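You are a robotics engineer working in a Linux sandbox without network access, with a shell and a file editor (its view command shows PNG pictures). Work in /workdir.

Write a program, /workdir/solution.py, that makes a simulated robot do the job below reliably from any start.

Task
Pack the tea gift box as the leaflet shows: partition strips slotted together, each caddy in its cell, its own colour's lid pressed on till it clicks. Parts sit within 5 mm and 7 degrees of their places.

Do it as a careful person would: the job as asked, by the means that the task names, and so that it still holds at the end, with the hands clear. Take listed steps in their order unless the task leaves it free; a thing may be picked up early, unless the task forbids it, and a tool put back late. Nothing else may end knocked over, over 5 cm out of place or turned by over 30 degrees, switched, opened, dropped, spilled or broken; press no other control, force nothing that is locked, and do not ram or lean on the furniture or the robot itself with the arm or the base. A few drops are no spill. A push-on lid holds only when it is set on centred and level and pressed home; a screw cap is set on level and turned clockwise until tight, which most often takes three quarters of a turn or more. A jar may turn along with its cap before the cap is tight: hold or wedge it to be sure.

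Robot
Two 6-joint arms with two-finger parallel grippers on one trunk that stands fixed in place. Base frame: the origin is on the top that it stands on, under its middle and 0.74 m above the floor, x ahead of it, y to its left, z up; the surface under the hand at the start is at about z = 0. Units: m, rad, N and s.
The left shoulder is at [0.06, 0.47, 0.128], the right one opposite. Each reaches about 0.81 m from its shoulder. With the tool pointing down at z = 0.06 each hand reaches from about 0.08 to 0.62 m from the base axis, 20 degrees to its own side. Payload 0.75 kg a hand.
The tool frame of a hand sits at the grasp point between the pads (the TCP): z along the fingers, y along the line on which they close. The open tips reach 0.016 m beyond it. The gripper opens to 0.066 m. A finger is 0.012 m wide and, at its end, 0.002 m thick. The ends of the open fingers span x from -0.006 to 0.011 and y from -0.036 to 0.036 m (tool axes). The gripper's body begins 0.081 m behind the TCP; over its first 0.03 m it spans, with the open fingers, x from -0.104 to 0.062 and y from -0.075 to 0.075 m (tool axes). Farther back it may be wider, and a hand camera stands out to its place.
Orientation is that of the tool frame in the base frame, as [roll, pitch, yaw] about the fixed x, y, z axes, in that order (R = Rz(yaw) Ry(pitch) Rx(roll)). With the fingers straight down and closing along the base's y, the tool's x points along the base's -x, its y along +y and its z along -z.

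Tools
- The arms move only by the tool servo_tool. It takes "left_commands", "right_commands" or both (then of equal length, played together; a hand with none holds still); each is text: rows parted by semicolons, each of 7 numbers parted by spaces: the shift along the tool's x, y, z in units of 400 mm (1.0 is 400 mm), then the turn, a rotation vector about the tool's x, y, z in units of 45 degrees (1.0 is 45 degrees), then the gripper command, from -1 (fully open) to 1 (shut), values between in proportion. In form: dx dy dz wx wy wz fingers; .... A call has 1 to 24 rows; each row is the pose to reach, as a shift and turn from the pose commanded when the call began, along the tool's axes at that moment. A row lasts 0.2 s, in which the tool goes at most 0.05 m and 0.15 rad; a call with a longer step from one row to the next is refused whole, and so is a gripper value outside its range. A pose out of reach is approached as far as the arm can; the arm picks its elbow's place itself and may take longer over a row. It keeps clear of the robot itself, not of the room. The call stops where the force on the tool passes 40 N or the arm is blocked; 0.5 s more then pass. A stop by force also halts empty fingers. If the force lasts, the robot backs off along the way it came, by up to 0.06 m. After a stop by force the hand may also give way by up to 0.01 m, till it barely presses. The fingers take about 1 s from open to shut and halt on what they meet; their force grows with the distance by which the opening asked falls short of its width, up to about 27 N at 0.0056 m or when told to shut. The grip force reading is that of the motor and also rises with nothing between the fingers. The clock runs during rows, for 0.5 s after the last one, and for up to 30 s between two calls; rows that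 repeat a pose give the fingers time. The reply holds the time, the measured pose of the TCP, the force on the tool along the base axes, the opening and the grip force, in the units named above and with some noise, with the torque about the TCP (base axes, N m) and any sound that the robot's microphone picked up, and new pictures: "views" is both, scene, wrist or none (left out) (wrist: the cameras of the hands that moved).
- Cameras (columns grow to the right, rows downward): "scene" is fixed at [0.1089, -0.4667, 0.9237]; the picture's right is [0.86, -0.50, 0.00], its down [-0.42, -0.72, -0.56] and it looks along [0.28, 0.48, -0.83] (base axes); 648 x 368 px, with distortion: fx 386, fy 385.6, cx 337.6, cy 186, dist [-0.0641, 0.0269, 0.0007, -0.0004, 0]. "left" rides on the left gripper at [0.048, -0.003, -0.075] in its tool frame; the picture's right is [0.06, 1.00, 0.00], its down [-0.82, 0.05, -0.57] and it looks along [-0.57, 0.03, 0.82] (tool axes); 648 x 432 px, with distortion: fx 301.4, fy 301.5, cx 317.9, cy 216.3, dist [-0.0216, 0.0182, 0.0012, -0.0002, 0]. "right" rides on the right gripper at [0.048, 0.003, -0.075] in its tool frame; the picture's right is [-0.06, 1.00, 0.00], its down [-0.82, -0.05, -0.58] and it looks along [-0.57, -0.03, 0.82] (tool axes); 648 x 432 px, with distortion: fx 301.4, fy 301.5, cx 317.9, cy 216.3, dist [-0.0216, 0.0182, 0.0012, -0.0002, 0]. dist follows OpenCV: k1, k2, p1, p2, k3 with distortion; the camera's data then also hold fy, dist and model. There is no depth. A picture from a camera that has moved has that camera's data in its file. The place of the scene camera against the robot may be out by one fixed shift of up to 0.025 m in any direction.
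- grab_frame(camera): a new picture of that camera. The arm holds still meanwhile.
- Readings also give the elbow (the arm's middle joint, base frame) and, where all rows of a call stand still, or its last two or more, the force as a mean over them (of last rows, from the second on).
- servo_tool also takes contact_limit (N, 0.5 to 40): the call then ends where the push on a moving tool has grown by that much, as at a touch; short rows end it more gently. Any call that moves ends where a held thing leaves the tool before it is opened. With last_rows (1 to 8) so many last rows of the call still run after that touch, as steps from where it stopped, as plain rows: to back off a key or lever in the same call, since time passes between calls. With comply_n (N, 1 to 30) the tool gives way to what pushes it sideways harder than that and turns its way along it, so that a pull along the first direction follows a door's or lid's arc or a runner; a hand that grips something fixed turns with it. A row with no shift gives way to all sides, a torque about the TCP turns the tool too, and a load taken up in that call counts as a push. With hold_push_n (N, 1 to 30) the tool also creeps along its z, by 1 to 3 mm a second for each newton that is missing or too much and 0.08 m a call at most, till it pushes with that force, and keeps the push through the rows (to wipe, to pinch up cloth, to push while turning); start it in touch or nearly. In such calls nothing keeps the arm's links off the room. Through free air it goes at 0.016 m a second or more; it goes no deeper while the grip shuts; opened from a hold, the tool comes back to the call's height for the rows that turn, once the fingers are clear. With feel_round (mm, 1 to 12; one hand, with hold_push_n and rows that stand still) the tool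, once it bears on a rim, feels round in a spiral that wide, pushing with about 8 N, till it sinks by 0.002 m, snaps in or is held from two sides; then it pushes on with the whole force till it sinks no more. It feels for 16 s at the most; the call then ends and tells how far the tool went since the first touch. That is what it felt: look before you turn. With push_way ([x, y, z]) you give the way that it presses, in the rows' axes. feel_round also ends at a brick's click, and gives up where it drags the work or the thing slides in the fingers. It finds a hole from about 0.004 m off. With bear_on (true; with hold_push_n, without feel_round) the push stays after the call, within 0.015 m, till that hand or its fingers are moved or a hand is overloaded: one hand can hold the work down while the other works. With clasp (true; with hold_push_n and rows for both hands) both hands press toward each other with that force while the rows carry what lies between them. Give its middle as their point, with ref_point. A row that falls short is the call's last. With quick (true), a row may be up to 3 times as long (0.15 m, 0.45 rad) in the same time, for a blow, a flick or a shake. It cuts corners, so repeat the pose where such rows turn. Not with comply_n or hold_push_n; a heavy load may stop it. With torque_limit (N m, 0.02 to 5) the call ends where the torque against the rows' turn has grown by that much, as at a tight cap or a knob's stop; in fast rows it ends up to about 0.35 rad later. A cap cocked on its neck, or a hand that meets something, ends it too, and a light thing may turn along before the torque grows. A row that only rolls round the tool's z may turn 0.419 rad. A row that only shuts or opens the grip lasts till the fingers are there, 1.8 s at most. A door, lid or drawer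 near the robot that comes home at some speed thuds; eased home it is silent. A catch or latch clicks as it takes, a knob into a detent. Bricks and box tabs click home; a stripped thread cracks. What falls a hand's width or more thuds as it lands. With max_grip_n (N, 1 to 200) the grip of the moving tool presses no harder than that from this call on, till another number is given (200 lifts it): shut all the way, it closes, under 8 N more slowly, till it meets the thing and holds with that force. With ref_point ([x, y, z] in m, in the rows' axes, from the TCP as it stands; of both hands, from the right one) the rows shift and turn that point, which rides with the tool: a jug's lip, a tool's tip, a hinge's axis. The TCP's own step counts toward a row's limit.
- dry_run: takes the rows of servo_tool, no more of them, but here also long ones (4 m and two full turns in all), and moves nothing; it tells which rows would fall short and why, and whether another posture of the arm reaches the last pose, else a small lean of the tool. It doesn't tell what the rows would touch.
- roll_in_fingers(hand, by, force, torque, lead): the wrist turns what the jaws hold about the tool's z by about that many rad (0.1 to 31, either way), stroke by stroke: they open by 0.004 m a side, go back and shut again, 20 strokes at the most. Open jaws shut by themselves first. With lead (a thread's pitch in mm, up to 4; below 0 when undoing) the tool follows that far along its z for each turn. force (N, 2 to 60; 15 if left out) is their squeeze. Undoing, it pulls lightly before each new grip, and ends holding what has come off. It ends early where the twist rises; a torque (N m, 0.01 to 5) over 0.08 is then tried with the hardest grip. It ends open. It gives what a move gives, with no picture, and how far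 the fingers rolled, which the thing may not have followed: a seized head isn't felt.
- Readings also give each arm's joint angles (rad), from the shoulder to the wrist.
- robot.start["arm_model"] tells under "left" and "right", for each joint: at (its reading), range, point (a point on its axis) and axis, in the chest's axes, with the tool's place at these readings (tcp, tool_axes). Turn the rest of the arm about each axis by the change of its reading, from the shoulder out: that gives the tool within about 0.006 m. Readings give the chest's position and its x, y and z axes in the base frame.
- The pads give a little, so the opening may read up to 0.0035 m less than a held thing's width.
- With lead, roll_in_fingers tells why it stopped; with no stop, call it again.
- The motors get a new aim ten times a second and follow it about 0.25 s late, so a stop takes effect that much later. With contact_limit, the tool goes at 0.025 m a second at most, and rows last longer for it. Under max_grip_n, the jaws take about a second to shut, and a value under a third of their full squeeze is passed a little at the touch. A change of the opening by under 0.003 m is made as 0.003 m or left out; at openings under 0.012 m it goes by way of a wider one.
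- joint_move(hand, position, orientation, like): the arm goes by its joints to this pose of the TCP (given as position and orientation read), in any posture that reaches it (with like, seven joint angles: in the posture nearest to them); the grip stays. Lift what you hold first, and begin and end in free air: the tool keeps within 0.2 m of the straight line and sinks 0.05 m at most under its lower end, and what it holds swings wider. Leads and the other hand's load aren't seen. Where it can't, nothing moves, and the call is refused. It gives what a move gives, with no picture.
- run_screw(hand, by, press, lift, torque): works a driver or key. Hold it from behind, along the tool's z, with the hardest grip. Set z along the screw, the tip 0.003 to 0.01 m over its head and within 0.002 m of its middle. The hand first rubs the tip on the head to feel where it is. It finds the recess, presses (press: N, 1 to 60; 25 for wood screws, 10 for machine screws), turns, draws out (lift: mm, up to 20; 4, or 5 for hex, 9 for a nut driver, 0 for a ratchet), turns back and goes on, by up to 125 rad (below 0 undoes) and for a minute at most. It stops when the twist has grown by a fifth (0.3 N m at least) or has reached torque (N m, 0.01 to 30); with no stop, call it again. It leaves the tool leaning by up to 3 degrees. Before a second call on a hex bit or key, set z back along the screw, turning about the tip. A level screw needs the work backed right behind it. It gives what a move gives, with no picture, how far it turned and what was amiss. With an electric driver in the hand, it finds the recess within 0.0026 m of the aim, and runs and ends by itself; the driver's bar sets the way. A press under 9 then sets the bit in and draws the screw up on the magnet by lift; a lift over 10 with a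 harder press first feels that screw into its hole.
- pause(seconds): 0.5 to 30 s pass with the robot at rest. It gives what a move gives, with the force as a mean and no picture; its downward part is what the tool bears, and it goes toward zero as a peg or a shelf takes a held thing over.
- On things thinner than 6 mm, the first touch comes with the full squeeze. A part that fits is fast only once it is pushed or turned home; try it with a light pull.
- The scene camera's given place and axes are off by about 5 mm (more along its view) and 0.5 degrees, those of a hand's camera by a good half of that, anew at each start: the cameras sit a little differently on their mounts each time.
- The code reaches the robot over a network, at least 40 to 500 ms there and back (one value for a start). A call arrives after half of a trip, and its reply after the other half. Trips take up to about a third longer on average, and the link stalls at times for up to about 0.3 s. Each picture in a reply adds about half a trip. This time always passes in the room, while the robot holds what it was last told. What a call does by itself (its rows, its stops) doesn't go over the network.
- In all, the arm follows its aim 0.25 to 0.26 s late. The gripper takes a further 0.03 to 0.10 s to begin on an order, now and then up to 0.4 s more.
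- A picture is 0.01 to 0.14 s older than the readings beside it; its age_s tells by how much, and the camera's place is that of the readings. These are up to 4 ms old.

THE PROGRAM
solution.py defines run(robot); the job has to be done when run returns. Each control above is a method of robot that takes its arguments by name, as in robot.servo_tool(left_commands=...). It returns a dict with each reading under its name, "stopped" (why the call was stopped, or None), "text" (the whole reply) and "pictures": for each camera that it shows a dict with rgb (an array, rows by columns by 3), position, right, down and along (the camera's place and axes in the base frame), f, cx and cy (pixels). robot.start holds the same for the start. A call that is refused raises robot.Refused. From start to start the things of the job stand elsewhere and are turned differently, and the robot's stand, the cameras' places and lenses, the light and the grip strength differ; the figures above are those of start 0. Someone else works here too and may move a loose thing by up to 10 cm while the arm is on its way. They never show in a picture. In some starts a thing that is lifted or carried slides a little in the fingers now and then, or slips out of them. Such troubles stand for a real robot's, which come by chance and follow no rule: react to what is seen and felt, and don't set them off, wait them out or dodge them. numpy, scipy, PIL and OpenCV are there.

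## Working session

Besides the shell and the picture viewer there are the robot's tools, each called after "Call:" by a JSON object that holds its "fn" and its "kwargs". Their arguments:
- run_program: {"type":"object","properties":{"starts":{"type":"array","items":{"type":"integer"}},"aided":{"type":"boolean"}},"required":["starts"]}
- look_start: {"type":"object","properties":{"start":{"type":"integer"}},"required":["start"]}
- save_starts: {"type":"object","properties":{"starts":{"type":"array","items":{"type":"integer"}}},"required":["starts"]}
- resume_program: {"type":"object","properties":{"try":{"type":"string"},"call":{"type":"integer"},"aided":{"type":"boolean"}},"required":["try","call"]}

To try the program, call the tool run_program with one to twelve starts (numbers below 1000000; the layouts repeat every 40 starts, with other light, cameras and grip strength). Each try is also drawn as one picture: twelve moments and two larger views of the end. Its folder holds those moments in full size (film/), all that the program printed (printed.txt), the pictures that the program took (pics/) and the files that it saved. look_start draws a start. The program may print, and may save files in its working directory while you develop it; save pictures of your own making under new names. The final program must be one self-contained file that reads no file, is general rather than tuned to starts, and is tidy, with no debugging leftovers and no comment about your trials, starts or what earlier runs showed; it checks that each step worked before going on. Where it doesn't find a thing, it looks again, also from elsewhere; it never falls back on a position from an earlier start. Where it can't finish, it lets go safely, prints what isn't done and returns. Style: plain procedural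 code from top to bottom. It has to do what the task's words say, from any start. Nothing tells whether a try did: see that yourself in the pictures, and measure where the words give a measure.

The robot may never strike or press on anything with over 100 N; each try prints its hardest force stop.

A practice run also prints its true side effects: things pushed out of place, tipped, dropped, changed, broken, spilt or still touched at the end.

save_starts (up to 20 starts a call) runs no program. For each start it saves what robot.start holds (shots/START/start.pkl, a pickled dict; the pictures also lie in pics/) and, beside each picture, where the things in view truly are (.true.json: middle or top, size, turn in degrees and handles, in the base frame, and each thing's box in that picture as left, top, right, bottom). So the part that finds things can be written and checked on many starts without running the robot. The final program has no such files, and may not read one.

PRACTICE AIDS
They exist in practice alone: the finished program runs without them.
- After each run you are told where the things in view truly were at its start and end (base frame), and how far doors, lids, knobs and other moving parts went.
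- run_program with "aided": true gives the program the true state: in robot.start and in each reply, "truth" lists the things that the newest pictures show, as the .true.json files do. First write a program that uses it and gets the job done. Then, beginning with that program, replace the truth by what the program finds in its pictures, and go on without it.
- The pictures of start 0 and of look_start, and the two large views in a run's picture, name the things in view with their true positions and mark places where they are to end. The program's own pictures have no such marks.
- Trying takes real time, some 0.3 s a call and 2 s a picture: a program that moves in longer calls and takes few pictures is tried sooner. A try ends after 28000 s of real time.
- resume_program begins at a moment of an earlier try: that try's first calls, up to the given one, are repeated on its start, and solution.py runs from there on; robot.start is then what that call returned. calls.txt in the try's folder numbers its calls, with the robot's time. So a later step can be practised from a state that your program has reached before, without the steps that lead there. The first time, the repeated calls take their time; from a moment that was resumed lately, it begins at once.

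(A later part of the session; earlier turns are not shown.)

```bash
cd /workdir/dev; cat s/10_head.py s/20_geom.py s/30_edges.py s/40_calib.py
```

```text
"""Pack the tea gift box: partition strips, then each row of caddies and their lids.

The arms' readings are off by degrees, so each arm first learns its errors from what its hand camera sees
of the box and the mat. All planning is done in the table frame: its origin lies on the table under the
middle of the box as it was found, x points to the leaflet, y to the left and z up. Poses are 4 x 4 matrices.
"""
from functools import partial
from itertools import product
from types import SimpleNamespace as Record

import cv2
import numpy as np
from numpy.linalg import inv, norm
from scipy.optimize import linear_sum_assignment
from scipy.spatial.transform import Rotation

X, Y, Z = np.eye(3)
MM = 0.001
DEG = np.pi / 180

# The kit.
MAT_LOW, MAT_HIGH = np.array([-0.183, -0.38, 0.0]), np.array([0.127, 0.38, 0.008])
MAT_TOP = MAT_HIGH[2]
BOX = np.array([0.0555, 0.1134, 0.0427])         # half depth, half length, height of the rim
WALL, LINER, LINER_TOP, FLOOR = 0.0027, 0.0045, 0.0414, 0.0124
PITCH = 0.054                                    # from cell to cell
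HALF = {"long strip": np.array([0.002, 0.109, 0.023]), "short strip": np.array([0.002, 0.0515, 0.023]),
        "caddy": np.array([0.0229, 0.0229, 0.035]), "lid": np.array([0.0232, 0.0232, 0.008])}
NECK_RADIUS, NECK_HEIGHT, SEAL_RADIUS = 0.020, 0.0115, 0.0169
HOLDERS = {"long strip": [0.097], "short strip": [-0.090, -0.128, -0.166]}
LID_SEAT = 0.032                                 # from a caddy's middle to that of its lid
LEAFLET_FOOT, LEAFLET_SLOPE, LEAFLET_SIZE = 0.1376, 0.572, (0.42, 0.31)
PLAN_PITCH, PLAN_OFFSET = 0.0335, -0.101         # the leaflet's view from above, and its place from the middle
PAINT = {"red": (160, 44, 42), "orange": (205, 115, 48), "yellow": (195, 168, 36), "green": (55, 125, 56),
         "white": (200, 200, 196), "blue": (48, 86, 170), "purple": (108, 66, 148), "black": (50, 50, 51)}
MAT_PAINT = np.array([78, 89, 96])

# The robot.
SHOULDER = {"left": np.array([0.06, 0.47, 0.128]), "right": np.array([0.06, -0.47, 0.128])}
UPPER_ARM, FOREARM, HAND = np.array([0.05955, 0.0, 0.3]), 0.3, 0.1997
JOINT_LOW = np.array([-3.0, -1.75, 0.30, -3.0, 0.15, -3.0])
JOINT_HIGH = np.array([3.0, 1.18, 2.95, 3.0, 2.15, 3.0])
# Points of the hand (tool frame), and how far from the foot of its own arm the robot keeps each of them.
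GUARDED = np.array([[0, 0.041, -0.039], [0, -0.041, -0.039], [-0.084, 0, -0.098], [0, 0, 0.01]])
GUARD, ARM_FOOT = np.array([0.151, 0.151, 0.139, 0.127]), np.array([0, 0, -0.106])
ARM_BASE, POST = np.array([0.1, 0.1, 0.02]), np.array([0.05, 0.05, 0.6])      # half sizes
FULL_OPENING, TIP = 0.066, 0.0173
PAD = np.array([0.0035, 0.0, TIP - 0.008])       # the middle of the pads, in the tool frame
FRICTION_LAG = np.array([1.4, 8.3, 6.5, 3.0, 3.5, 3.0]) * MM       # rad by which a joint trails its aim
STIFFNESS = np.array([43, 265, 227, 78, 37, 10])                   # N m per rad
# Spread of an arm's unknown errors: joint zeros, sag under gravity, shoulder's place, hand's pose.
ERROR_SPREAD = np.r_[np.array([3, 1.5, 1.5, 4, 3, 4, 2, 2, 1, 2, 1, 1, 1]) * DEG, 0.03, 0.03, 0.003,
                     np.full(3, 1 * MM), np.full(3, 0.4 * DEG)]
POSE_SPREAD = np.r_[np.full(3, 0.5 * MM), np.full(3, 0.12 * DEG)]  # what these errors leave unexplained

# Where the left hand takes its pictures (base frame: x, y, z, heading, lean); the right hand's are mirrored.
BOX_STANDS = [(0.33, 0.05, 0.19, 0, -5), (0.21, 0.03, 0.17, 0, 10), (0.36, 0.04, 0.15, -40, 25), (0.38, 0.13, 0.17, -80, 15)]
TABLE_STANDS = [(0.50, 0.40, 0.27, -90, -20), (0.40, 0.45, 0.27, -135, -20), (0.35, 0.40, 0.27, 0, -20),
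                (0.45, 0.29, 0.22, 0, -8), (0.35, 0.20, 0.27, 0, -20), (0.28, 0.30, 0.27, 0, -20),
                (0.20, 0.25, 0.27, -135, -20), (0.10, 0.25, 0.27, -90, -20), (0.12, 0.25, 0.27, -45, -20)]
LEAFLET_STANDS = [(0.40, 0.10, 0.24, 0, 15), (0.36, 0.0, 0.22, -15, 25)]
REST_STAND = (0.24, 0.33, 0.22, -38, 0)

# Ways to hold a part: the lean of the fingers (degrees), and how far ahead of and above its middle the pads lie (mm).
GRASPS = {"long strip": [(lean, ahead, 17) for lean in (0, 15, 25) for ahead in (-27, 27)],
          "short strip": [(lean, ahead, 17) for lean in (0, 15, 25) for ahead in (-23, 23)],
          "caddy": [(0, 0, 23), (10, 0, 23), (20, 0, 23.5), (28, 0, 24), (50, 0, 10), (60, 0, 10), (70, 0, 10),
                    *[(way * lean, way * ahead, above) for way in (1, -1) for lean, ahead, above in
                      ((50, 0, 20), (65, -4, 18), (90, -4, 18), (90, 0, 0), (110, 0, 0), (90, -4, -24), (110, -4, -24),
                       (120, -4, -24), (130, -4, -24), (155, 0, -24))]],
          "lid": [(0, 0, 3), (10, 0, 3.8), (20, 0, 4.3), (28, 0, 4.5)]}
SPREAD_FINGERS = {"long strip": 0.022, "short strip": 0.022, "caddy": 0.058, "lid": 0.058}
ENTRY = {"long strip": 0.030, "short strip": 0.046, "caddy": 0.046, "lid": 0.011}    # first touch, above the place
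CARRY_HEIGHT = 0.10                              # of the underside of a part
VIEW_HEIGHT = 0.085                              # of the hand over its grasp, to look at a part

# Colour contrasts across an edge, from outside to inside.
REDDER, WARMER, BRIGHTER = np.array([0.7, -0.7, 0]), np.array([0.7, 0, -0.7]), np.full(3, 0.58)
ANY = np.zeros(3)


class Trouble(Exception):
    """Something went wrong that another try may mend."""


class Hopeless(Exception):
    """A step cannot be finished."""


# ---------------------------------------------------------------- poses and kinematics

def unit(v):
    return v / np.maximum(norm(v, axis=-1, keepdims=True), 1e-12)


def about(axis, angle):
    """Rotation matrices about the x, y or z axis (0, 1, 2)."""
    i, j = (axis + 1) % 3, (axis + 2) % 3
    turn = np.zeros(np.shape(angle) + (3, 3))
    turn[..., axis, axis] = 1
    turn[..., i, i] = turn[..., j, j] = np.cos(angle)
    turn[..., j, i] = np.sin(angle)
    turn[..., i, j] = -np.sin(angle)
    return turn


def frame(place=np.zeros(3), turn=np.eye(3)):
    pose = np.zeros(np.broadcast_shapes(np.shape(place)[:-1], np.shape(turn)[:-2]) + (4, 4))
    pose[..., :3, :3], pose[..., :3, 3], pose[..., 3, 3] = turn, place, 1
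    return pose


def apply(pose, points):
    return points @ np.swapaxes(pose[..., :3, :3], -1, -2) + pose[..., None, :3, 3]


def shifted(pose, by):
    return frame(pose[..., :3, 3] + by, pose[..., :3, :3])


def raised(pose, by):
    return shifted(pose, by * Z)


def nudged(pose, step):
    """The pose shifted by step[:3] and turned about its own origin by the rotation vector step[3:]."""
    return frame(pose[:3, 3] + step[:3], Rotation.from_rotvec(step[3:]).as_matrix() @ pose[:3, :3])


def gap(goal, pose):
    """The step that nudges pose to goal."""
    turn = goal[..., :3, :3] @ np.swapaxes(pose[..., :3, :3], -1, -2)
    rotvec = Rotation.from_matrix(turn.reshape(-1, 3, 3)).as_rotvec().reshape(turn.shape[:-1])
    return np.concatenate([goal[..., :3, 3] - pose[..., :3, 3], rotvec], axis=-1)


def apart(pose, other):
    """How far two poses of a part differ, by their middles and their z axes."""
    return norm(np.r_[pose[:3, 3] - other[:3, 3], 0.04 * (pose[:3, 2] - other[:3, 2])])


def pointing(place, heading, lean=0.0, roll=0.0):
    """A tool pose with the fingers down, leaning so that they point along the heading."""
    return frame(place, about(2, heading) @ about(1, -lean) @ about(0, roll) @ np.diag([-1.0, 1, -1]))


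def forward(q):
    """The tool pose, seen from the shoulder, at these joint angles."""
    upper = about(2, q[..., 0]) @ about(1, q[..., 1])
    fore = upper @ about(1, q[..., 2])
    tool = fore @ about(2, q[..., 3]) @ about(1, q[..., 4]) @ about(2, q[..., 5])
    return frame(upper @ UPPER_ARM + FOREARM * fore[..., 2] + HAND * tool[..., 2], tool)


def inverse(pose):
    """The joint angles, elbow up, for a tool pose seen from the shoulder."""
    x, y, z = np.moveaxis(pose[..., :3, 3] - HAND * pose[..., :3, 2], -1, 0)
    upper, crank = norm(UPPER_ARM), np.arctan2(UPPER_ARM[0], UPPER_ARM[2])
    bend = np.arccos(np.clip((x * x + y * y + z * z - upper ** 2 - FOREARM ** 2) / (2 * upper * FOREARM), -1, 1))
    waist = np.arctan2(y, x)
    lift = np.arctan2(np.hypot(x, y), z) - crank - np.arctan2(FOREARM * np.sin(bend), upper + FOREARM * np.cos(bend))
    rest = about(1, -lift - bend - crank) @ about(2, -waist) @ pose[..., :3, :3]
    return np.stack([waist, lift, bend + crank, np.arctan2(rest[..., 1, 2], rest[..., 0, 2]),
                     np.arccos(np.clip(rest[..., 2, 2], -1, 1)), np.arctan2(rest[..., 2, 1], -rest[..., 2, 0])], -1)


def true_pose(errors, q):
    """Where the tool really is, in the table frame, when the motors read q."""
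    q = q + 0 * errors[..., :6]
    slope, roll, bend = q[..., 1] + q[..., 2], q[..., 3], q[..., 4]
    upper, fore = np.sin(q[..., 1] + 0.2), np.sin(slope)
    hand = np.cos(slope) * np.cos(roll) * np.sin(bend) + np.sin(slope) * np.cos(bend)
    give = np.moveaxis(errors[..., 6:13], -1, 0) * 0.3
    sag = np.stack([0 * fore, give[0] * upper + give[1] * fore + give[2] * hand, give[3] * fore + give[4] * hand,
                    -give[5] * np.sin(slope) * np.sin(roll) * np.sin(bend),
                    give[6] * (np.cos(slope) * np.sin(bend) + np.sin(slope) * np.cos(roll) * np.cos(bend)),
                    0 * fore], -1)
    askew = about(0, errors[..., 19]) @ about(1, errors[..., 20]) @ about(2, errors[..., 21])
    return shifted(forward(q + errors[..., :6] + sag), errors[..., 13:16]) @ frame(errors[..., 16:19], askew)


def joints_for(arm, pose):
    """The motor readings at which the tool really has this pose."""
    wanted = inverse(shifted(pose, -arm.errors[13:16]))
    q = wanted - arm.errors[:6]
    for _ in range(4):
        miss = wanted - inverse(shifted(true_pose(arm.errors, q), -arm.errors[13:16]))
        q = q + (miss + np.pi) % (2 * np.pi) - np.pi
    return q


def body_room(q):
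    """How far the hand is from where the robot would stop it for coming too near its own arm."""
    return (norm(apply(forward(q), GUARDED) - ARM_FOOT, axis=-1) - GUARD).min(-1)


def in_reach(arm, poses):
    q = joints_for(arm, poses)
    exact = norm(true_pose(arm.errors, q)[..., :3, 3] - poses[..., :3, 3], axis=-1) < MM
    return exact & (body_room(q) > 0) & np.all((q > JOINT_LOW) & (q < JOINT_HIGH), axis=-1)


# ---------------------------------------------------------------- fitting outlines to pictures
# An outline is an array with a row for each edge point: place, tangent, way to the inside, colour contrast.

def project(view, points):
    """Pixels and depths of points."""
    local = (points - view.camera[:3, 3]) @ view.camera[:3, :3]
    return local[..., :2] / np.maximum(local[..., 2:], MM) * view.focal + view.centre, local[..., 2]


def sample(image, pixels):
    flat = pixels.reshape(len(pixels), -1, 2).astype(np.float32)
    values = cv2.remap(image, flat[..., 0], flat[..., 1], cv2.INTER_LINEAR)
    return values.reshape(pixels.shape[:-1] + image.shape[2:])


def lookup(image, pixels):
    """Nearest pixels of an image; those outside take the border's value."""
    return image[np.clip(pixels[..., 1] + 0.5, 0, image.shape[0] - 1).astype(int),
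                 np.clip(pixels[..., 0] + 0.5, 0, image.shape[1] - 1).astype(int)]


def edge_points(points, tangent, inside, contrast):
    return np.concatenate(np.broadcast_arrays(points, tangent, inside, contrast), axis=-1)


def line(start, end, inside, contrast, spacing=0.004):
    start, end = np.asarray(start, float), np.asarray(end, float)
    count = max(int(norm(end - start) / spacing), 2)
    return edge_points(np.linspace(start, end, count + 2)[1:-1], unit(end - start), inside, contrast)


def block_outline(low, high, eye, contrast, spacing=0.004):
    """The silhouette of a block with its sides along the axes."""
    lines = [np.zeros((0, 12))]
    for i, j, k in ((0, 1, 2), (1, 2, 0), (2, 0, 1)):
        for side_j, side_k in ((-1, -1), (-1, 1), (1, -1), (1, 1)):
            start = np.array(low, float)
            start[j], start[k] = (high if side_j > 0 else low)[j], (high if side_k > 0 else low)[k]
            end = start.copy()
            end[i] = high[i]
            faces_j, faces_k = (eye - start)[j] * side_j > 0, (eye - start)[k] * side_k > 0
            if faces_j != faces_k and high[i] - low[i] > 0.01:
                inside = -side_k * np.eye(3)[k] if faces_j else -side_j * np.eye(3)[j]
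                lines.append(line(start, end, inside, contrast, spacing))
    return np.concatenate(lines)


def distance_to(solids, points):
    """Signed distance from points to the nearest of some solids (pose, half sizes, is it round)."""
    nearest = np.full(points.shape[:-1], np.inf)
    for pose, half, is_round in solids:
        local = np.abs((points - pose[:3, 3]) @ pose[:3, :3])
        if is_round:
            out = np.stack([np.hypot(local[..., 0], local[..., 1]) - half[0], local[..., 2] - half[2]], -1)
        else:
            out = local - half
        nearest = np.minimum(nearest, norm(np.maximum(out, 0), axis=-1) + np.minimum(out.max(-1), 0))
    return nearest


def hidden(solids, eye, points):
    """Which points lie behind one of the solids."""
    behind = np.zeros(points.shape[:-1], bool)
    for pose, half, is_round in solids:
        start = (eye - pose[:3, 3]) @ pose[:3, :3]
        way = (points - eye) @ pose[:3, :3] + 1e-9
        size = half + (MM if is_round else -0.3 * MM)
        ends = np.stack([(-size - start) / way, (size - start) / way])
        enter, leave = ends.min(0).max(-1), ends.max(0).min(-1)
        if is_round:
            speed = (way[..., :2] ** 2).sum(-1)
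            middle = -(way[..., :2] @ start[:2]) / speed
            span = np.sqrt(np.maximum(middle ** 2 - (start[:2] @ start[:2] - size[0] ** 2) / speed, 0))
            enter, leave = np.maximum(enter, middle - span), np.minimum(leave, middle + span)
        behind |= (enter < leave) & (enter < 1) & (leave > 0)
    return behind


def find_edges(view, outline, reach, thin=False):
    """Look across the outline, up to reach pixels each way, for its edges (or for thin bright lines).

    Gives the points in sight, their normals in the picture, and the offsets and strengths found.
    """
    pixels, depth = project(view, outline[:, :3])
    in_sight = (depth > 0.02) & lookup(view.free, pixels)
    outline, pixels = outline[in_sight], pixels[in_sight]
    if not len(outline):
        return outline[:, :3], pixels, np.zeros(0), np.zeros(0)
    along = unit(project(view, outline[:, :3] + 1e-4 * outline[:, 3:6])[0] - pixels)
    inward = project(view, outline[:, :3] + 1e-4 * outline[:, 6:9])[0] - pixels
    normal = along[:, ::-1] * [1, -1]
    normal *= np.where((inward * normal).sum(1) < 0, -1, 1)[:, None]
    offsets = np.arange(-reach - 2.5, reach + 2.6, 0.5)
    spread = np.array([-3, -1.5, 0, 1.5, 3] if thin else [-1.5, 0, 1.5])
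    spots = pixels[:, None, None] + normal[:, None, None] * offsets[:, None, None] + along[:, None, None] * spread[:, None]
    profile = sample(view.image, spots).mean(2)
    step = np.minimum(profile[:, 4:-4] - profile[:, :-8], profile[:, 4:-4] - profile[:, 8:]) if thin \
        else profile[:, 6:-2] - profile[:, 2:-6]
    contrast = outline[:, None, 9:]
    strength = np.where(contrast.any(-1), (step * contrast).sum(-1), norm(step, axis=-1))
    offsets = offsets[5:-5]
    before, peak, after = strength[:, :-2], strength[:, 1:-1], strength[:, 2:]
    crest = np.where((peak >= before) & (peak > after), peak, 0)
    best = np.arange(len(outline)), np.argmax(np.sqrt(np.maximum(crest, 0)) * np.exp(-0.7 * (offsets / reach) ** 2), 1)
    bow = np.minimum(before[best] - 2 * peak[best] + after[best], -1e-6)
    return outline[:, :3], normal, offsets[best[1]] + np.clip(0.25 * (before - after)[best] / bow, -0.5, 0.5), crest[best]


def align(views, outline_of, pose, prior, reaches, solids=(), lines_of=None):
    """Move a pose till the outline that belongs to it lies on the edges in the views.

    outline_of and lines_of give edges and thin lines in the pose's own frame, for an eye in that frame. The
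    prior is the inverse covariance of the pose. Gives the pose, what the pictures tell about it (an inverse
    covariance, and the step they alone would add), how many points were in sight and the share that fit.
    """
    first, told, pull, count, fitting = pose, np.zeros((6, 6)), np.zeros(6), 0, 0
    for reach in reaches:
        slopes, misses, count = [np.zeros((0, 6))], [np.zeros(0)], 0
        for view in views:
            eye = view.camera[:3, 3]
            for source, thin in [(outline_of, False)] + [(lines_of, True)] * (lines_of is not None and reach <= 4):
                outline = source((eye - pose[:3, 3]) @ pose[:3, :3])
                outline[:, :9] = (outline[:, :9].reshape(-1, 3) @ pose[:3, :3].T).reshape(-1, 9)
                outline[:, :3] += pose[:3, 3]
                outline = outline[~hidden(solids, eye, outline[:, :3])]
                points, normal, miss, strength = find_edges(view, outline, reach, thin)
                local = (points - eye) @ view.camera[:3, :3]
                across = normal * view.focal / local[:, 2:]
                slope = np.c_[across, -(across * local[:, :2]).sum(1) / local[:, 2]] @ view.camera[:3, :3].T
                found = strength > (5 if thin else 7)
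                slopes.append(np.c_[slope, np.cross(points - pose[:3, 3], slope)][found])
                misses.append(miss[found])
                count += found.sum() if thin else len(points)
        slope, miss = np.concatenate(slopes), np.concatenate(misses)
        step, drift, scale = np.zeros(6), gap(pose, first), reach / 4
        for _ in range(5):
            weight = 1 / (1 + ((miss - slope @ step) / scale) ** 2) / (2.5 * scale) ** 2
            told = slope.T @ (slope * weight[:, None])
            step = np.linalg.solve(told + prior, slope.T @ (weight * miss) - prior @ drift)
        pose, pull = nudged(pose, step), prior @ (drift + step)
        fitting = np.sum(np.abs(miss - slope @ step) < 1.2)
    return Record(pose=pose, told=told, rest=np.linalg.solve(told + 1e-3 * prior, pull), count=count,
                  share=fitting / max(count, 1))


def loosely(shift, turn):
    """A prior with these spreads."""
    return np.diag(1 / np.r_[np.broadcast_to(shift, 3), np.broadcast_to(turn, 3)] ** 2)


# ---------------------------------------------------------------- calibration

def make_view(arm, reply):
    """The hand's picture without distortion, with the joint angles at which it was taken."""
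    picture = reply["pictures"][arm.name]
    focal, centre = np.array([picture["f"], picture.get("fy", picture["f"])]), np.array([picture["cx"], picture["cy"]])
    lens = np.array([[focal[0], 0, centre[0]], [0, focal[1], centre[1]], [0, 0, 1]])
    rgb, bent = np.asarray(picture["rgb"], np.uint8), np.asarray(picture.get("dist", np.zeros(5)), float)
    maps = cv2.initUndistortRectifyMap(lens, bent, None, lens, rgb.shape[1::-1], cv2.CV_32FC1)
    rgb = cv2.remap(rgb.astype(np.float32), *maps, cv2.INTER_LINEAR, borderMode=cv2.BORDER_REPLICATE)
    free = cv2.remap(np.pad(np.ones(np.subtract(rgb.shape[:2], 8), np.uint8), 4), *maps, cv2.INTER_NEAREST) > 0
    axes = Rotation.from_matrix(np.transpose([picture["right"], picture["down"], picture["along"]])).as_matrix()
    return Record(image=cv2.GaussianBlur(rgb, (0, 0), 0.6), focal=focal, centre=centre,
                  camera=frame(np.asarray(picture["position"]) - SHOULDER[arm.name], axes), read=read_pose(arm, reply),
                  opening=reply[arm.name + "_gripper_width"], free=free, time=reply["time"], gains=arm.gains)


def read_pose(arm, reply):
    """The tool pose as the motors tell it, seen from the shoulder."""
    return frame(np.asarray(reply[arm.name + "_position"]) - SHOULDER[arm.name],
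                 Rotation.from_euler("xyz", reply[arm.name + "_orientation"]).as_matrix())


def finger_outline(opening):
    lines = []
    for y in (-opening / 2, opening / 2):
        lines += [line([0.0075, y, 0.0172], [-0.0004, y, 0.0173], -Z, -BRIGHTER, 0.0007),
                  line([-0.0017, y, 0.0168], [-0.0115, y, -0.0425], X, -BRIGHTER, 0.002),
                  line([0.0115, y, -0.030], [0.0154, y, -0.045], X, -BRIGHTER, 0.002)]
    return np.concatenate(lines)


def find_mount(arm, views):
    """Where the camera really sits, from the edges of the open fingers in its pictures."""
    mounts = np.array([inv(view.read) @ view.camera for view in views])
    arm.nominal_mount = nudged(mounts[0], gap(mounts, mounts[0]).mean(0))
    mean = np.median([view.image for view in views], axis=0)
    view = Record(**{**vars(views[0]), "camera": np.eye(4), "image": 100 * np.log(mean + 20)})
    fit = align([view], lambda eye: edges_in(inv(arm.nominal_mount), finger_outline(view.opening)), np.eye(4),
                loosely(3 * MM, 0.4 * DEG), [25, 15, 10, 6, 4, 3, 3])
    arm.mount = arm.nominal_mount @ inv(fit.pose)


def edges_in(pose, outline):
    """An outline given in a pose's own frame, in the frame around it."""
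    return np.c_[apply(pose, outline[:, :3]), outline[:, 3:6] @ pose[:3, :3].T, outline[:, 6:9] @ pose[:3, :3].T,
                 outline[:, 9:]]


def place_view(arm, view):
    """Give a view its pose in the table frame by the arm's errors, and mask the fingers out."""
    if not hasattr(view, "q"):
        view.q = inverse(view.camera @ inv(arm.nominal_mount))
        view.camera = arm.mount
        mask = np.zeros(view.free.shape, np.uint8)
        for side in (-1, 1):
            corners = np.array([[-15, 0, -63], [-1.6, 0, 17.4], [9, 0, 17.5], [9, 3, 17.5], [25, 17, -36],
                                [27, 100, -36], [20, 100, -66]]) * MM + view.opening / 2 * Y
            cv2.fillPoly(mask, [np.int32(project(view, corners * [1, side, 1])[0])], 1)
        view.free &= cv2.dilate(mask, np.ones((9, 9), np.uint8)) == 0
    view.camera = true_pose(arm.errors, view.q) @ arm.mount


def seen_from(pose, outline_of, eye):
    """The outline of something at a pose, in the frame around it."""
    return edges_in(pose, outline_of((eye - pose[:3, 3]) @ pose[:3, :3]))


def mat_outline(eye):
    return block_outline(MAT_LOW + (MAT_TOP - 1e-4) * Z, MAT_HIGH, eye, -WARMER - 0.5 * BRIGHTER, 0.01)


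def box_outline(eye):
    a, b, rim = BOX
    lines = [block_outline([-a, -b, MAT_TOP], BOX, eye, REDDER)]
    for side in (-1, 1):
        x, y = side * (a - WALL), b - WALL - LINER
        if (x - eye[0]) * side > 0:
            lines.append(line([x, -y, FLOOR], [x, y, FLOOR], Z, REDDER))
        else:
            lines.append(line([x, -y, rim], [x, y, rim], side * X, REDDER))
        for end in (-1, 1):
            y = end * (b - WALL)
            lines.append(line([x, y, LINER_TOP], [side * 0.006, y, LINER_TOP], end * Y, REDDER))
    return np.concatenate(lines)


def grid_lines(eye):
    """The lines printed on the mat, near the eye."""
    x, y = (MAT_LOW + MAT_HIGH)[:2] / 2
    lines = np.concatenate(
        [line([x + k, y - 0.36, MAT_TOP], [x + k, y + 0.36, MAT_TOP], X, BRIGHTER, 0.0099) for k in np.arange(-7, 8) * 0.02]
        + [line([x - 0.14, y + k, MAT_TOP], [x + 0.14, y + k, MAT_TOP], Y, BRIGHTER, 0.0097) for k in np.arange(-18, 19) * 0.02])
    return lines[norm(lines[:, :3] - eye, axis=1) < 0.36]


def box_walls(box):
    a, b, rim = BOX
    half, end = (rim - MAT_TOP) / 2, (WALL + LINER) / 2
    return [wall for side in (-1, 1) for wall in (
        (box @ frame([side * (a - WALL / 2), 0, rim - half]), np.array([WALL / 2, b, half]), False),
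        (box @ frame([0, side * (b - end), LINER_TOP - half]), np.array([a, end, half]), False))]


def holder_blocks():
    return [(frame([x, 0, 0.014]), np.array([0.009, 0.05, 0.006]), False) for x in HOLDERS["long strip"]] + \
           [(frame([x, y, 0.014]), np.array([0.009, 0.005, 0.006]), False) for x in HOLDERS["short strip"] for y in (-0.036, 0.036)]


def find_box(view):
    """The pose of the box by its red rim, anywhere in a view; None if it is not there."""
    cell = 2 * MM
    x, y = np.meshgrid(np.arange(-130, 131) * cell, np.arange(-150, 151) * cell, indexing="ij")
    pixels, _ = project(view, np.stack([x, y, 0 * x + BOX[2]], -1))
    rgb = sample(view.image, pixels)
    red = np.clip(3 * (rgb[..., 0] - rgb[..., 1]) / (rgb[..., 0] + 20) - 0.5, 0, 1) * lookup(view.free, pixels)
    rim = cv2.GaussianBlur(cv2.dilate(red, np.ones((3, 3))), (0, 0), 1)
    best = (-1, None, None)
    for yaw in np.arange(-20, 21, 2) * DEG:
        local = np.abs(np.stack([x, y, 0 * x], -1)[55:-55, 75:-75] @ about(2, yaw))[..., :2] - BOX[:2]
        border, middle = np.abs(local.max(-1) + WALL / 2) < cell * 0.7, local.max(-1) < -0.025
        score = cv2.filter2D(rim, -1, border / border.sum() - middle / middle.sum(), borderType=cv2.BORDER_CONSTANT)
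        at = np.unravel_index(np.argmax(score), score.shape)
        best = max(best, (score[at], yaw, np.array([x[at], y[at], 0])), key=lambda found: found[0])
    score, yaw, middle = best
    return frame(middle, about(2, yaw)) if score > 0.3 else None


def centre_on(arm, box):
    """Shift and turn an arm's shoulder so that a box seen at this pose comes to the origin."""
    arm.errors[0] -= np.arctan2(box[1, 0], box[0, 0])
    arm.errors[13:16] = (arm.errors[13:16] - box[:3, 3]) @ box[:3, :3]
    arm.first_errors = arm.errors.copy()


def pose_slopes(errors, q):
    """How the tool's pose changes with each of the errors: an array (..., 6, errors)."""
    poses = true_pose(errors + np.r_[np.zeros((1, len(errors))), 1e-5 * np.eye(len(errors))], q[..., None, :])
    return np.swapaxes(gap(poses[..., 1:, :, :], poses[..., :1, :, :]), -1, -2) / 1e-5


def register(arm, view, box, solids):
    """Fix a view's pose by the box and the mat, and learn about the arm's errors from it."""
    place_view(arm, view)
    tool = true_pose(arm.errors, view.q)
    slopes = pose_slopes(arm.errors, view.q)
    spread = slopes @ arm.spread @ slopes.T + np.diag(POSE_SPREAD ** 2)
    doubt = 1200 * np.sqrt(np.trace(spread[:3, :3]) / 0.2 ** 2 + np.trace(spread[3:, 3:])) / 2
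    reaches = [reach for reach in (24, 16, 12, 9, 6) if reach < doubt * 1.3] + [4, 3, 2]

    def in_sight(source, eye):
        eye = apply(tool, eye[None])[0]
        outline = source(eye)
        return edges_in(inv(tool), outline[~hidden(solids, eye, outline[:, :3])])

    def edges(eye):
        return np.r_[mat_outline(eye), seen_from(box, box_outline, eye)]

    # The scene is moved about the tool till it fits the picture; the tool is then off by the opposite move.
    fit = align([view], lambda eye: in_sight(edges, eye), tool, inv(spread), reaches,
                lines_of=lambda eye: in_sight(grid_lines, eye))
    if fit.count < 30 or fit.share < 0.45:
        return False
    view.camera = tool @ inv(fit.pose) @ view.camera
    weight = fit.told - fit.told @ np.linalg.solve(np.diag(POSE_SPREAD ** -2) + fit.told, fit.told)
    arm.sightings[view.time] = view.q, nudged(view.camera @ inv(arm.mount), -fit.rest), weight
    learn_errors(arm)
    return True


def learn_errors(arm):
    """Fit the arm's errors to all poses at which its camera has been seen to be."""
    q, seen, weight = map(np.array, zip(*arm.sightings.values()))
    prior = np.diag(ERROR_SPREAD ** -2)
    for _ in range(2):
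        miss, slopes = gap(seen, true_pose(arm.errors, q)), pose_slopes(arm.errors, q)
        step = np.zeros(len(prior))
        for round_ in range(3):
            left = miss - slopes @ step
            trust = 1 / (1 + np.einsum("ni,nij,nj->n", left, weight, left) / 15 * (round_ > 0))
            pulled = np.swapaxes(slopes, 1, 2) @ weight * trust[:, None, None]
            arm.spread = inv(prior + (pulled @ slopes).sum(0))
            step = arm.spread @ (np.einsum("nij,nj->i", pulled, miss) + prior @ (arm.first_errors - arm.errors))
        arm.errors = arm.errors + step
```

```bash
cd /workdir/dev; cat s/50_move.py s/60_things.py
```

```text
# ---------------------------------------------------------------- moving

def make_arm(robot, name):
    errors = np.r_[np.zeros(13), SHOULDER[name] - 0.375 * X, np.zeros(6)]
    arm = Record(robot=robot, name=name, side=1 if name == "left" else -1, errors=errors, first_errors=errors.copy(),
                 spread=np.diag(ERROR_SPREAD ** 2), sightings={}, gains=np.ones(3), reply=robot.start,
                 fingers=-1.0, held=None, grip=None, heard="", snags=[], bias=np.zeros(6), way=np.zeros(6), command=None, adrift=True)
    arm.aim = inverse(read_pose(arm, arm.reply))
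    return arm


def tool_pose(arm):
    return true_pose(arm.errors, inverse(read_pose(arm, arm.reply)))


def opening(arm):
    return arm.reply[arm.name + "_gripper_width"]


def push(arm):
    """The force with which the tool bears down."""
    return arm.reply[arm.name + "_contact_force"][2]


def droop(q):
    """What a joint's aim needs on top to hold the arm up against gravity."""
    upper, fore = np.sin(q[..., 1:2] + 0.2), np.sin(q[..., 1:2] + q[..., 2:3])
    return -(upper * [0, 15, 0, 0, 0, 0] + fore * [0, 11, 8.5, 0, 0, 0]) * MM


def friction(q):
    """By how much each joint trails its aim; the shoulder's share grows with its load."""
    return FRICTION_LAG + np.sin(q[..., 1:2] + 0.2) * [0, 7 * MM, 0, 0, 0, 0]


def take(arm, reply):
    arm.reply = reply
    arm.heard += str(reply.get("heard", ""))


def reset_command(arm):
    """Rows count from the commanded pose, which a stop leaves inexact: command it outright, in free air."""
    if arm.adrift:
        pose = forward(arm.aim + droop(arm.aim))
        take(arm, arm.robot.joint_move(hand=arm.name, position=(pose[:3, 3] + SHOULDER[arm.name]).tolist(),
                                       orientation=Rotation.from_matrix(pose[:3, :3]).as_euler("xyz").tolist()))
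        arm.command, arm.adrift = pose, False


def play(arm, aims, leads, look=False):
    """Send the joints through these angles, each with its lead on top. Gives False where the arm was stopped."""
    poses = forward(aims + leads + droop(aims))
    for first in range(0, len(poses), 24):
        batch = poses[first:first + 24]
        steps = (gap(batch, arm.command).reshape(-1, 2, 3) @ arm.command[:3, :3]) / [[0.4], [45 * DEG]]
        rows = ";".join(" ".join(f"{value:.6f}" for value in [*step.ravel(), arm.fingers]) for step in steps)
        views = "wrist" if look and first + 24 >= len(poses) else "none"
        take(arm, arm.robot.servo_tool(**{arm.name + "_commands": rows}, views=views))
        if arm.reply["stopped"] or any("out of reach" in key for key in arm.reply):
            arm.command = read_pose(arm, arm.reply)
            arm.aim, arm.way, arm.adrift = inverse(arm.command), np.zeros(6), True
            note("STOP", arm.reply["stopped"], [key for key in arm.reply if "reach" in key])
            check_load(arm)
            return False
        arm.command, arm.aim = batch[-1], aims[first + len(batch) - 1]
        check_load(arm)
    return True


def check_load(arm):
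    if arm.held and opening(arm) < HALF[arm.held.kind][0] * 0.8:
        arm.held.pose, arm.held.last_seen, arm.held = None, tool_pose(arm) @ arm.grip, None
        raise Trouble("it slipped out of the fingers")


def between(arm, start, goal, step):
    """Tool poses from start to goal on a straight line, turning the way that the wrist allows."""
    ends = []
    for pose in (start, goal):
        heading, pitch, roll = Rotation.from_matrix(pose[:3, :3] @ np.diag([-1.0, 1, -1])).as_euler("ZYX")
        waist, *_, twist = joints_for(arm, pose)
        ends.append(np.r_[pose[:3, 3], waist - twist + wrapped(heading - waist + twist), -pitch, roll])
    change = ends[1] - ends[0]
    count = int(max(norm(change[:3]) / step, norm(change[3:]) / min(0.11, 4 * step))) + 1
    path = ends[0] + np.arange(1, count + 1)[:, None] / count * change
    return pointing(path[:, :3], *path[:, 3:].T)


def wrapped(angle):
    return (angle + np.pi) % (2 * np.pi) - np.pi


def move(arm, *goals, step=0.03, look=False):
    """Move the tool through these poses; each joint's aim leads by its friction in the way it is going."""
    poses = [true_pose(arm.errors, arm.aim)]
    for goal in goals:
        poses.extend(between(arm, poses[-1], goal, step))
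    aims = joints_for(arm, np.array(poses[1:] + poses[-1:]))
    ways, mark = [], arm.aim
    for aim in aims:
        going = np.abs(aim - mark) > 1.5 * MM
        arm.way, mark = np.where(going, np.sign(aim - mark), arm.way), np.where(going, aim, mark)
        ways.append(arm.way)
    return play(arm, aims, ways * friction(aims), look)


def rise(arm, height, step=0.01):
    move(arm, raised(true_pose(arm.errors, arm.aim), height), step=step)


def descend(arm, goal, entry):
    """Lower the tool to a pose in steps, each of which corrects the command by what the last one missed.

    Just over the height at which something may be in the way, the tool lingers till it is well in line.
    Gives how far above the pose it has stayed.
    """
    offset, limits = np.zeros(6), np.array([4 * MM, 4 * MM, 9 * MM, DEG, DEG, DEG])

    def step_to(height):
        free = move(arm, nudged(raised(goal, height), offset), step=0.006)
        miss = gap(raised(goal, height), tool_pose(arm))
        offset[:] = np.clip(offset + np.clip(0.7 * miss, -limits / 3, limits / 3), -limits, limits)
        return miss, free and push(arm) < 11

    for count, height in enumerate(entry + np.linspace(0.009, 0.004, 8)):
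        miss, free = step_to(height)
        if count and ((norm(miss[:2]) < 0.7 * MM and abs(miss[2]) < 2.5 * MM) or not free):
            break
    note("hover", count, miss / [MM, MM, MM, DEG, DEG, DEG], offset / [MM, MM, MM, DEG, DEG, DEG])
    for height in np.linspace(max(entry - 0.005, 0), 0, int(entry / 0.016) + 2)[int(entry < 0.008):]:
        for _ in range(4):
            miss, free = step_to(height)
            if miss[2] > (-2.5 if height else -1.2) * MM or not free:
                break
        if miss[2] < -3 * MM:
            break
    note("down", gap(goal, tool_pose(arm)) / [MM, MM, MM, DEG, DEG, DEG], push(arm), offset[:3] / MM)
    return height - miss[2]


def spread_fingers(arm, width):
    """Let the fingers go to a width along with the next move. A width of zero grips."""
    arm.fingers = float(np.clip(1 - 2 * width / FULL_OPENING, -1, 1))


def set_fingers(arm, width):
    """Open or shut the fingers with the arm at rest."""
    spread_fingers(arm, width)
    play(arm, np.tile(arm.aim, (3, 1)), arm.way * friction(arm.aim))


# ---------------------------------------------------------------- finding the parts

def is_strip(thing):
    return thing.kind.endswith("strip")


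def arc(radius, height, angles, contrast):
    """Points of a circle about the z axis; the inside is toward the middle of the thing."""
    out = np.stack([np.cos(angles), np.sin(angles), 0 * angles], -1)
    points = radius * out + np.asarray(height)[..., None] * Z
    return edge_points(points, np.cross(Z, out), -unit(points), contrast)


def graze_angles(radius, eye):
    """The direction of the eye from the z axis, and how far round a cylinder it sees each way."""
    return (np.arctan2(eye[..., 1:2], eye[..., 0:1]),
            np.arccos(np.minimum(radius / np.maximum(norm(eye[..., :2], axis=-1, keepdims=True), MM), 1)))


def rim_outline(radius, height, rounding, eye, contrast, count, near=None):
    """The arc of a cylinder's rounded end that belongs to its silhouette, or else the near one."""
    toward, graze = graze_angles(radius, eye)
    spots, end = (np.arange(count) + 0.5) / count * 2 - 1, np.sign(height)
    near = (eye[..., 2:] - height) * end < 0 if near is None else near
    outline = arc(radius - rounding, height - end * rounding,
                  np.where(near, toward + graze * spots, toward + np.pi + (np.pi - graze) * spots), contrast)
    out = unit(np.cross(outline[..., 3:6], outline[..., :3] - eye[..., None, :]))
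    outline[..., :3] -= rounding * out * np.sign((out * outline[..., 6:9]).sum(-1, keepdims=True))
    return outline


def side_outline(radius, low, high, eye, contrast, count):
    toward, graze = graze_angles(radius, eye)
    heights = np.linspace(low, high, count + 2)[1:-1]
    sides = np.concatenate([arc(radius, heights, toward + side * graze + 0 * heights, contrast) for side in (-1, 1)], -2)
    sides[..., 3:6] = Z
    return sides


def round_outline(thing, eye, count):
    """The edges of a caddy or a lid for one or many eyes, and which of them each eye can see."""
    radius, _, half = HALF[thing.kind]
    paint = np.array(PAINT[thing.colour], float)
    tint = unit(paint - paint.mean()) if np.ptp(paint) > 30 else ANY
    beside = norm(eye[..., :2], axis=-1, keepdims=True) > radius * 1.15
    if thing.kind == "lid":
        parts = [(rim_outline(radius, -half, MM, eye, tint, count), beside | (eye[..., 2:] < -half)),
                 (side_outline(radius, -half, half, eye, tint, count // 6), beside),
                 (rim_outline(radius, half, MM, eye, tint, count), beside | (eye[..., 2:] > half))]
    else:
        shoulder, facing = half - NECK_HEIGHT, unit(eye - half * Z)[..., 2:]
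        circle = (np.arange(2 * count) + 0.5) * np.pi / count + 0 * eye[..., :1]
        parts = [(rim_outline(radius, -half, 2 * MM, eye, tint, count), beside | (facing < 0)),
                 (side_outline(radius, -half, shoulder, eye, tint, count // 2), beside),
                 (rim_outline(radius, shoulder, 0.0, eye, tint, count, near=True), beside & (eye[..., 2:] < shoulder + 0.02)),
                 (rim_outline(NECK_RADIUS, half, MM, eye, ANY, count), beside & (facing < 0.25) & (facing > -0.5)),
                 (rim_outline(NECK_RADIUS, shoulder, 0.0, eye, ANY, count, near=True), beside & (facing > 0.5)),
                 (arc(SEAL_RADIUS, half, circle, tint), facing > 0.25)]
    return (np.concatenate([part for part, _ in parts], axis=-2),
            np.concatenate([np.broadcast_to(shown, part.shape[:-1]) for part, shown in parts], axis=-1))


def outline_of(thing, eye):
    if is_strip(thing):
        return block_outline(-HALF[thing.kind], HALF[thing.kind], eye, WARMER, 0.002)
    outline, shown = round_outline(thing, eye, 24)
    return outline[shown]


def solid_of(thing):
    return thing.pose, HALF[thing.kind], not is_strip(thing)


def balance(arm, views):
    """The gains that give the mat its known colour in this hand's pictures."""
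    colours = []
    for view in views:
        pixels, _ = project(view, grid_lines(view.camera[:3, 3])[:, :3] + [0.01, 0.01, 0])
        colours.append(lookup(view.image, pixels[lookup(view.free, pixels)]))
    colours = np.concatenate(colours)
    for _ in range(2):
        colours = colours[norm(colours - np.median(colours, axis=0), axis=1) < 40]
    arm.gains[:] = MAT_PAINT / np.median(colours, axis=0)


def likeness(rgb, colour):
    """How well balanced pixels match one of the paints, from 0 to 1."""
    light = rgb.mean(-1)
    chroma = rgb / (light[..., None] + 5)
    chroma -= chroma.mean(-1, keepdims=True)
    strength = norm(chroma, axis=-1)
    if colour in ("white", "black"):
        shade = (light - 100) / 50 if colour == "white" else (135 - light) / 65
        return np.clip(shade, 0, 1) * np.clip(2 - strength / 0.07, 0, 1)
    paint = np.array(PAINT[colour]) / np.mean(PAINT[colour]) - 1
    angle = np.arccos(np.clip(chroma @ unit(paint) / (strength + 1e-6), -1, 1))
    return np.exp(-(angle / (15 * DEG)) ** 2) * np.clip(4 * strength / norm(paint) - 1.5, 0, 1)


def edge_maps(view):
    """For each of eight directions, where the picture has an edge across it within a few pixels."""
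    if not hasattr(view, "edges"):
        soft = cv2.GaussianBlur(view.image, (0, 0), 0.9)
        dx, dy = (cv2.Sobel(soft, -1, *order, scale=0.5) for order in ((1, 0), (0, 1)))
        across = [norm(dx * np.cos(angle) + dy * np.sin(angle), axis=-1) for angle in np.arange(8) * np.pi / 8]
        view.edges = np.stack([cv2.dilate(np.uint8(np.clip((across[k] - 1.5 * across[k - 4] - 6) / 20, 0, 1) * 255),
                                          np.ones((5, 5))) for k in range(8)], -1)
    return view.edges


def edge_at(view, pixels, facing):
    """How much of an edge there is at these pixels, facing these ways (rad)."""
    edges = edge_maps(view)
    row, column = np.moveaxis(np.clip(pixels[..., ::-1] + 0.5, 0, np.subtract(edges.shape[:2], 1)).astype(int), -1, 0)
    return edges[row, column, np.round(facing * 8 / np.pi).astype(int) % 8] / 255


def in_view(view, points):
    """The pixels and depths of points, and which of them are in the picture and near enough to judge."""
    pixels, depth = project(view, points)
    return pixels, depth, lookup(view.free, pixels) & (depth > 0.02) & (norm(points - view.camera[:3, 3], axis=-1) < 0.5)


def paint_match(thing, poses, views, solids):
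    """The mean likeness of the pixels on a thing at each of these poses, and how much of it is in sight."""
    radius, _, half = HALF[thing.kind]
    inside = np.array([[0.4, 0, 0.5], [-0.4, 0, 0.5], [0, 0.4, 0.5], [0, -0.4, 0.5]]) if thing.kind == "lid" \
        else np.array([[0, 0, -0.7], [0, 0, -0.2], [0, 0, 0.3], [0, 0, 0.95]])
    points = apply(poses, inside * [radius, radius, half])
    total, count = np.zeros(len(poses)), np.zeros(len(poses))
    for view in views:
        pixels, _, shown = in_view(view, points)
        shown[shown] = ~hidden(solids, view.camera[:3, 3], points[shown])
        match = np.zeros(shown.shape)
        match[shown] = likeness(lookup(view.image, pixels[shown]) * view.gains, thing.colour)
        total, count = total + match.sum(1), count + shown.sum(1)
    return total / (count + 0.5), count / len(inside)


def edge_match(thing, poses, views):
    """The share of a round thing's outline that lies near fitting edges, at each of these poses."""
    total, count = np.zeros(len(poses)), np.zeros(len(poses))
    for view in views:
        near = in_view(view, poses[:, :3, 3])[2]
        turn, place = poses[near, :3, :3], poses[near, :3, 3]
        outline, shown = round_outline(thing, np.einsum("ni,nij->nj", view.camera[:3, 3] - place, turn), 6)
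        pixels, _ = project(view, apply(poses[near], outline[..., :3]))
        along = project(view, apply(poses[near], outline[..., :3] + 1e-4 * outline[..., 3:6]))[0] - pixels
        shown = shown & lookup(view.free, pixels)
        total[near] += (edge_at(view, pixels, np.arctan2(along[..., 0], -along[..., 1])) * shown).sum(1)
        count[near] += shown.sum(1)
    return total / (count + 5)


def promise(kind, spots, colours, views):
    """For each colour, how much each spot looks like a thing of this kind: its paint between two edges."""
    radius, _, half = HALF[kind]
    middles = spots + (ground(spots) + min(radius, half))[:, None] * Z
    angles = np.arange(16) * np.pi / 8
    ring = np.stack([np.cos(angles), np.sin(angles), 0 * angles], -1)
    width, paint, count = np.zeros(len(spots)), np.zeros((len(colours), len(spots))), np.full(len(spots), 0.5)
    for view in views:
        pixels, _, shown = in_view(view, middles)
        sight = unit(middles[shown] - view.camera[:3, 3])[:, None]
        across = ring @ view.camera[:3, :3].T
        rim = middles[shown, None] + radius * unit(across - sight * (across * sight).sum(-1, keepdims=True))
        edges = edge_at(view, project(view, rim)[0], angles)
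        width[shown] += np.minimum(edges[:, :8], edges[:, 8:]).max(1)
        rgb = lookup(view.image, pixels[shown]) * view.gains
        paint[:, shown] += [likeness(rgb, colour) for colour in colours]
        count += shown
    return (0.15 + width / count) * paint / count


def off_mat(places):
    """The signed distance from the mat's border, and the way outward."""
    middle = (MAT_LOW + MAT_HIGH)[:2] / 2
    beyond = np.abs(places[..., :2] - middle) - (MAT_HIGH[:2] - middle)
    outward = np.sign(places[..., :2] - middle) * (beyond == beyond.max(-1, keepdims=True))
    return beyond.max(-1), outward


def in_box(places):
    return np.all(np.abs(places[..., :2]) < BOX[:2], axis=-1)


def ground(places):
    return np.select([in_box(places), off_mat(places)[0] < 0], [FLOOR, MAT_TOP], 0.0)


def with_axis(places, heading, tilt):
    """Poses whose z axis tilts from the vertical toward a heading."""
    return frame(places, about(2, heading) @ about(1, tilt))


def resting_poses(kind, spots):
    """The ways in which a round thing may rest at these spots: level, astride the mat's border, or lying."""
    radius, _, half = HALF[kind]
    beyond, outward = off_mat(spots)
    border = np.abs(beyond - 0.01) < 0.018
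    poses = [frame(spots + (ground(spots) + half)[:, None] * Z),
             with_axis(spots[border] + (half + 0.0045) * Z, np.arctan2(outward[border, 1], outward[border, 0]), 14 * DEG)]
    if kind == "caddy":
        poses += [with_axis(spots + (ground(spots) + radius)[:, None] * Z, heading, 90 * DEG)
                  for heading in np.arange(24) * 15 * DEG]
    return np.concatenate(poses)


def find_cut_face(thing, pose, view):
    """Shift a strip sideways to where a view shows its mottled top edge; the score tells how well that stands out."""
    _, length, height = HALF[thing.kind]
    across, along = np.meshgrid(np.arange(-9, 9.1, 0.5) * MM, np.arange(-length, length, MM), indexing="ij")
    pixels, _, shown = in_view(view, apply(pose, np.stack([across, along, 0 * across + height], -1)))
    light = np.log(sample(view.image, pixels).mean(-1)[:, shown.all(0)] + 10)
    changes = np.c_[np.abs(light[:, 4:] - light[:, :-4]), np.zeros((len(light), 9))]
    mottle = np.convolve(np.median(changes, axis=1), np.full(7, 1 / 7), "same")
    return Record(pose=pose @ frame(across[np.argmax(mottle), 0] * X), share=0.0, count=0,
                  score=0.85 - (np.percentile(mottle, 30) + 0.01) / (mottle.max() + 0.01))


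def measure_strip(thing, pose, views, solids):
    """Find a standing strip near a pose; in its holder, views from the side also tell where its ends are."""
    if not in_box(pose[:3, 3]):
        prior = loosely([MM, 4 * MM, 0.2 * MM], [0.1 * DEG, 0.5 * DEG, 0.5 * DEG])
        pose = align(views, partial(outline_of, thing), pose, prior, (12, 9, 6, 4, 3, 2), solids).pose
    return Record(pose=pose, score=max(find_cut_face(thing, pose, view).score for view in views))


def near_to(pose, views):
    return [view for view in views if norm(view.camera[:3, 3] - pose[:3, 3]) < 0.5]


def levelled(thing, pose):
    """The nearest pose in which a round thing stands or lies level; outside the box it rests on the ground."""
    radius, _, half = HALF[thing.kind]
    standing, axis, place = abs(pose[2, 2]) > 0.7, pose[:3, 2], pose[:3, 3]
    sink = 0.0 if in_box(place) else ground(place) + (half if standing else radius) - place[2]
    return nudged(pose, np.r_[sink * Z, np.cross(axis, unit(axis * (Z if standing else X + Y)))])


def refine(thing, pose, views, solids, reaches=(6, 4, 3, 2)):
    """Fit a resting caddy's or lid's pose to the views; the score tells how well outline and paint agree."""
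    views, astride = near_to(pose, views), -0.002 < off_mat(pose[:3, 3])[0] < 0.038
    prior = loosely([0.01, 0.01, 0.003 if astride else 0.0005], [0.12 if astride else 0.01] * 2 + [0.2])
    fit = align(views, partial(outline_of, thing), pose if astride else levelled(thing, pose), prior, reaches, solids)
    paint = paint_match(thing, fit.pose[None], views, solids)[0][0]
    fit.score = fit.share * fit.count / (fit.count + 15) * min(1, 0.2 + 1.3 * paint)
    return fit


def neck_match(pose, views, solids):
    """How sharply the views show the edges of a caddy's neck and seal where this pose has them, from 0 to 1."""
    half = HALF["caddy"][2]

    def neck(eye):
        seal = arc(SEAL_RADIUS, half, np.arange(20 * (unit(eye - half * Z)[2] > 0.25)) * np.pi / 10, ANY)
        return np.r_[side_outline(NECK_RADIUS, half - NECK_HEIGHT, half, eye, ANY, 5),
                     rim_outline(NECK_RADIUS, half, MM, eye, ANY, 20), seal]

    body = pose @ frame(-NECK_HEIGHT / 2 * Z), HALF["caddy"] - NECK_HEIGHT / 2 * Z - MM, True
    sharpness = [np.zeros(10)]
    for view in near_to(pose, views):
        outline = seen_from(pose, neck, view.camera[:3, 3])
        *_, miss, strength = find_edges(view, outline[~hidden(solids + [body], view.camera[:3, 3], outline[:, :3])], 2)
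        sharpness.append(np.minimum(strength / 25, 1) * (np.abs(miss) < 1.2))
    return np.concatenate(sharpness).mean()


def refine_either_way(thing, pose, views, solids, reaches=(6, 4, 3, 2)):
    """As refine, but a caddy may have its neck at the other end; one that shows no neck scores less."""
    def reversed_fit(start, shift):
        return refine(thing, start @ frame(-shift * Z, about(0, np.pi)), views, solids, reaches)

    fit = refine(thing, pose, views, solids, reaches)
    if thing.kind == "lid":
        return fit
    fit = max(fit, reversed_fit(pose, 0.0), key=lambda fit: fit.score + 0.04 * fit.pose[2, 2])
    # The painted body of a lying caddy looks the same either way round, with its shadow for a neck.
    fits = [fit] + ([reversed_fit(fit.pose, NECK_HEIGHT)] if abs(pose[2, 2]) < 0.5 else [])
    necks = [neck_match(other.pose, views, solids) * (other.score >= 0.7 * fit.score) for other in fits]
    fit = fits[np.argmax(necks)]
    fit.score *= np.interp(max(necks), [0, 0.4, 1], [0.4, 1, 1.4])
    return fit


def candidates(thing, spots, views, solids):
    """The few best fits of a round thing at these spots."""
    poses = resting_poses(thing.kind, spots)
    scores = edge_match(thing, poses, views) * (0.3 + paint_match(thing, poses, views, [])[0])
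    fits, enough = [], 0.6 * scores.max(initial=0)
    while len(fits) < 4 and scores.max(initial=0) > enough:
        best = poses[np.argmax(scores)]
        fits.append(refine_either_way(thing, best, views, solids))
        scores[(norm(poses[:, :3, 3] - best[:3, 3], axis=1) < 0.025) & (np.abs(poses[:, :3, 2] @ best[:3, 2]) > 0.7)] = 0
    return fits


def locate(things, views, solids):
    """Search the table for these caddies and lids. The best fits take their places first; the rest get None."""
    x, y = np.meshgrid(np.arange(-0.40, 0.27, 0.004), np.arange(-0.52, 0.52, 0.004))
    spots = np.stack([x, y, 0 * x], -1).reshape(-1, 3)
    spots = spots[distance_to(solids, spots + 0.02 * Z) > 0.015]
    fits = []
    for kind in ("caddy", "lid"):
        group = [thing for thing in things if thing.kind == kind]
        for thing, scores in zip(group, promise(kind, spots, [thing.colour for thing in group], views) if group else ()):
            best = np.argsort(-scores)[:600 if thing.colour in ("white", "black") else 120]
            fits += [(fit, thing) for fit in candidates(thing, spots[best[scores[best] > 0.02]], views, solids)]
            thing.pose = None
    taken = []
    for fit, thing in sorted(fits, key=lambda pair: -pair[0].score):
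        if thing.pose is None and fit.score > 0.4 and distance_to(taken, np.r_[fit.pose[:2, 3], 0.012]) > 0.012:
            thing.pose, thing.score = fit.pose, fit.score
            taken.append(solid_of(thing))


def read_leaflet(views):
    """The colours in the leaflet's view from above (back row first, left to right), and the leaflet as a solid."""
    face = frame(LEAFLET_FOOT * X, about(1, np.arctan(LEAFLET_SLOPE)))
    up, left = np.meshgrid(np.arange(0.0, 0.12, 0.002), np.arange(-0.36, 0.16, 0.002), indexing="ij")
    points = apply(face, np.stack([0 * up, left, up], -1))
    paint, count = np.zeros(up.shape + (len(PAINT),)), np.full(up.shape + (1,), 0.1)
    for view in views:
        pixels, _, shown = in_view(view, points)
        paint[shown] += np.transpose([likeness(lookup(view.image, pixels[shown]) * view.gains, name) for name in PAINT])
        count[shown] += 1
    paint = cv2.GaussianBlur(paint / count, (0, 0), 3)
    cells = np.round(np.array([(row, column) for row in (1, 0) for column in (3, 2, 1, 0)]) * PLAN_PITCH / 0.002).astype(int)
    discs = np.stack([np.roll(paint, -cell, (0, 1)) for cell in cells], 2)[:-cells[0, 0], :-cells[0, 1]]
    at = np.unravel_index(np.argmax(discs.max(2).sum(-1)), discs.shape[:2])
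    cell, colour = linear_sum_assignment(-discs[at])
    middle = left[at] + 1.5 * PLAN_PITCH - PLAN_OFFSET
    half = np.array([0.12, LEAFLET_SIZE[0] / 2, LEAFLET_SIZE[1] / 2])
    return ([list(PAINT)[k] for k in colour], discs[at][cell, colour].min(),
            (face @ frame([half[0], middle, half[2]]), half, False))
```

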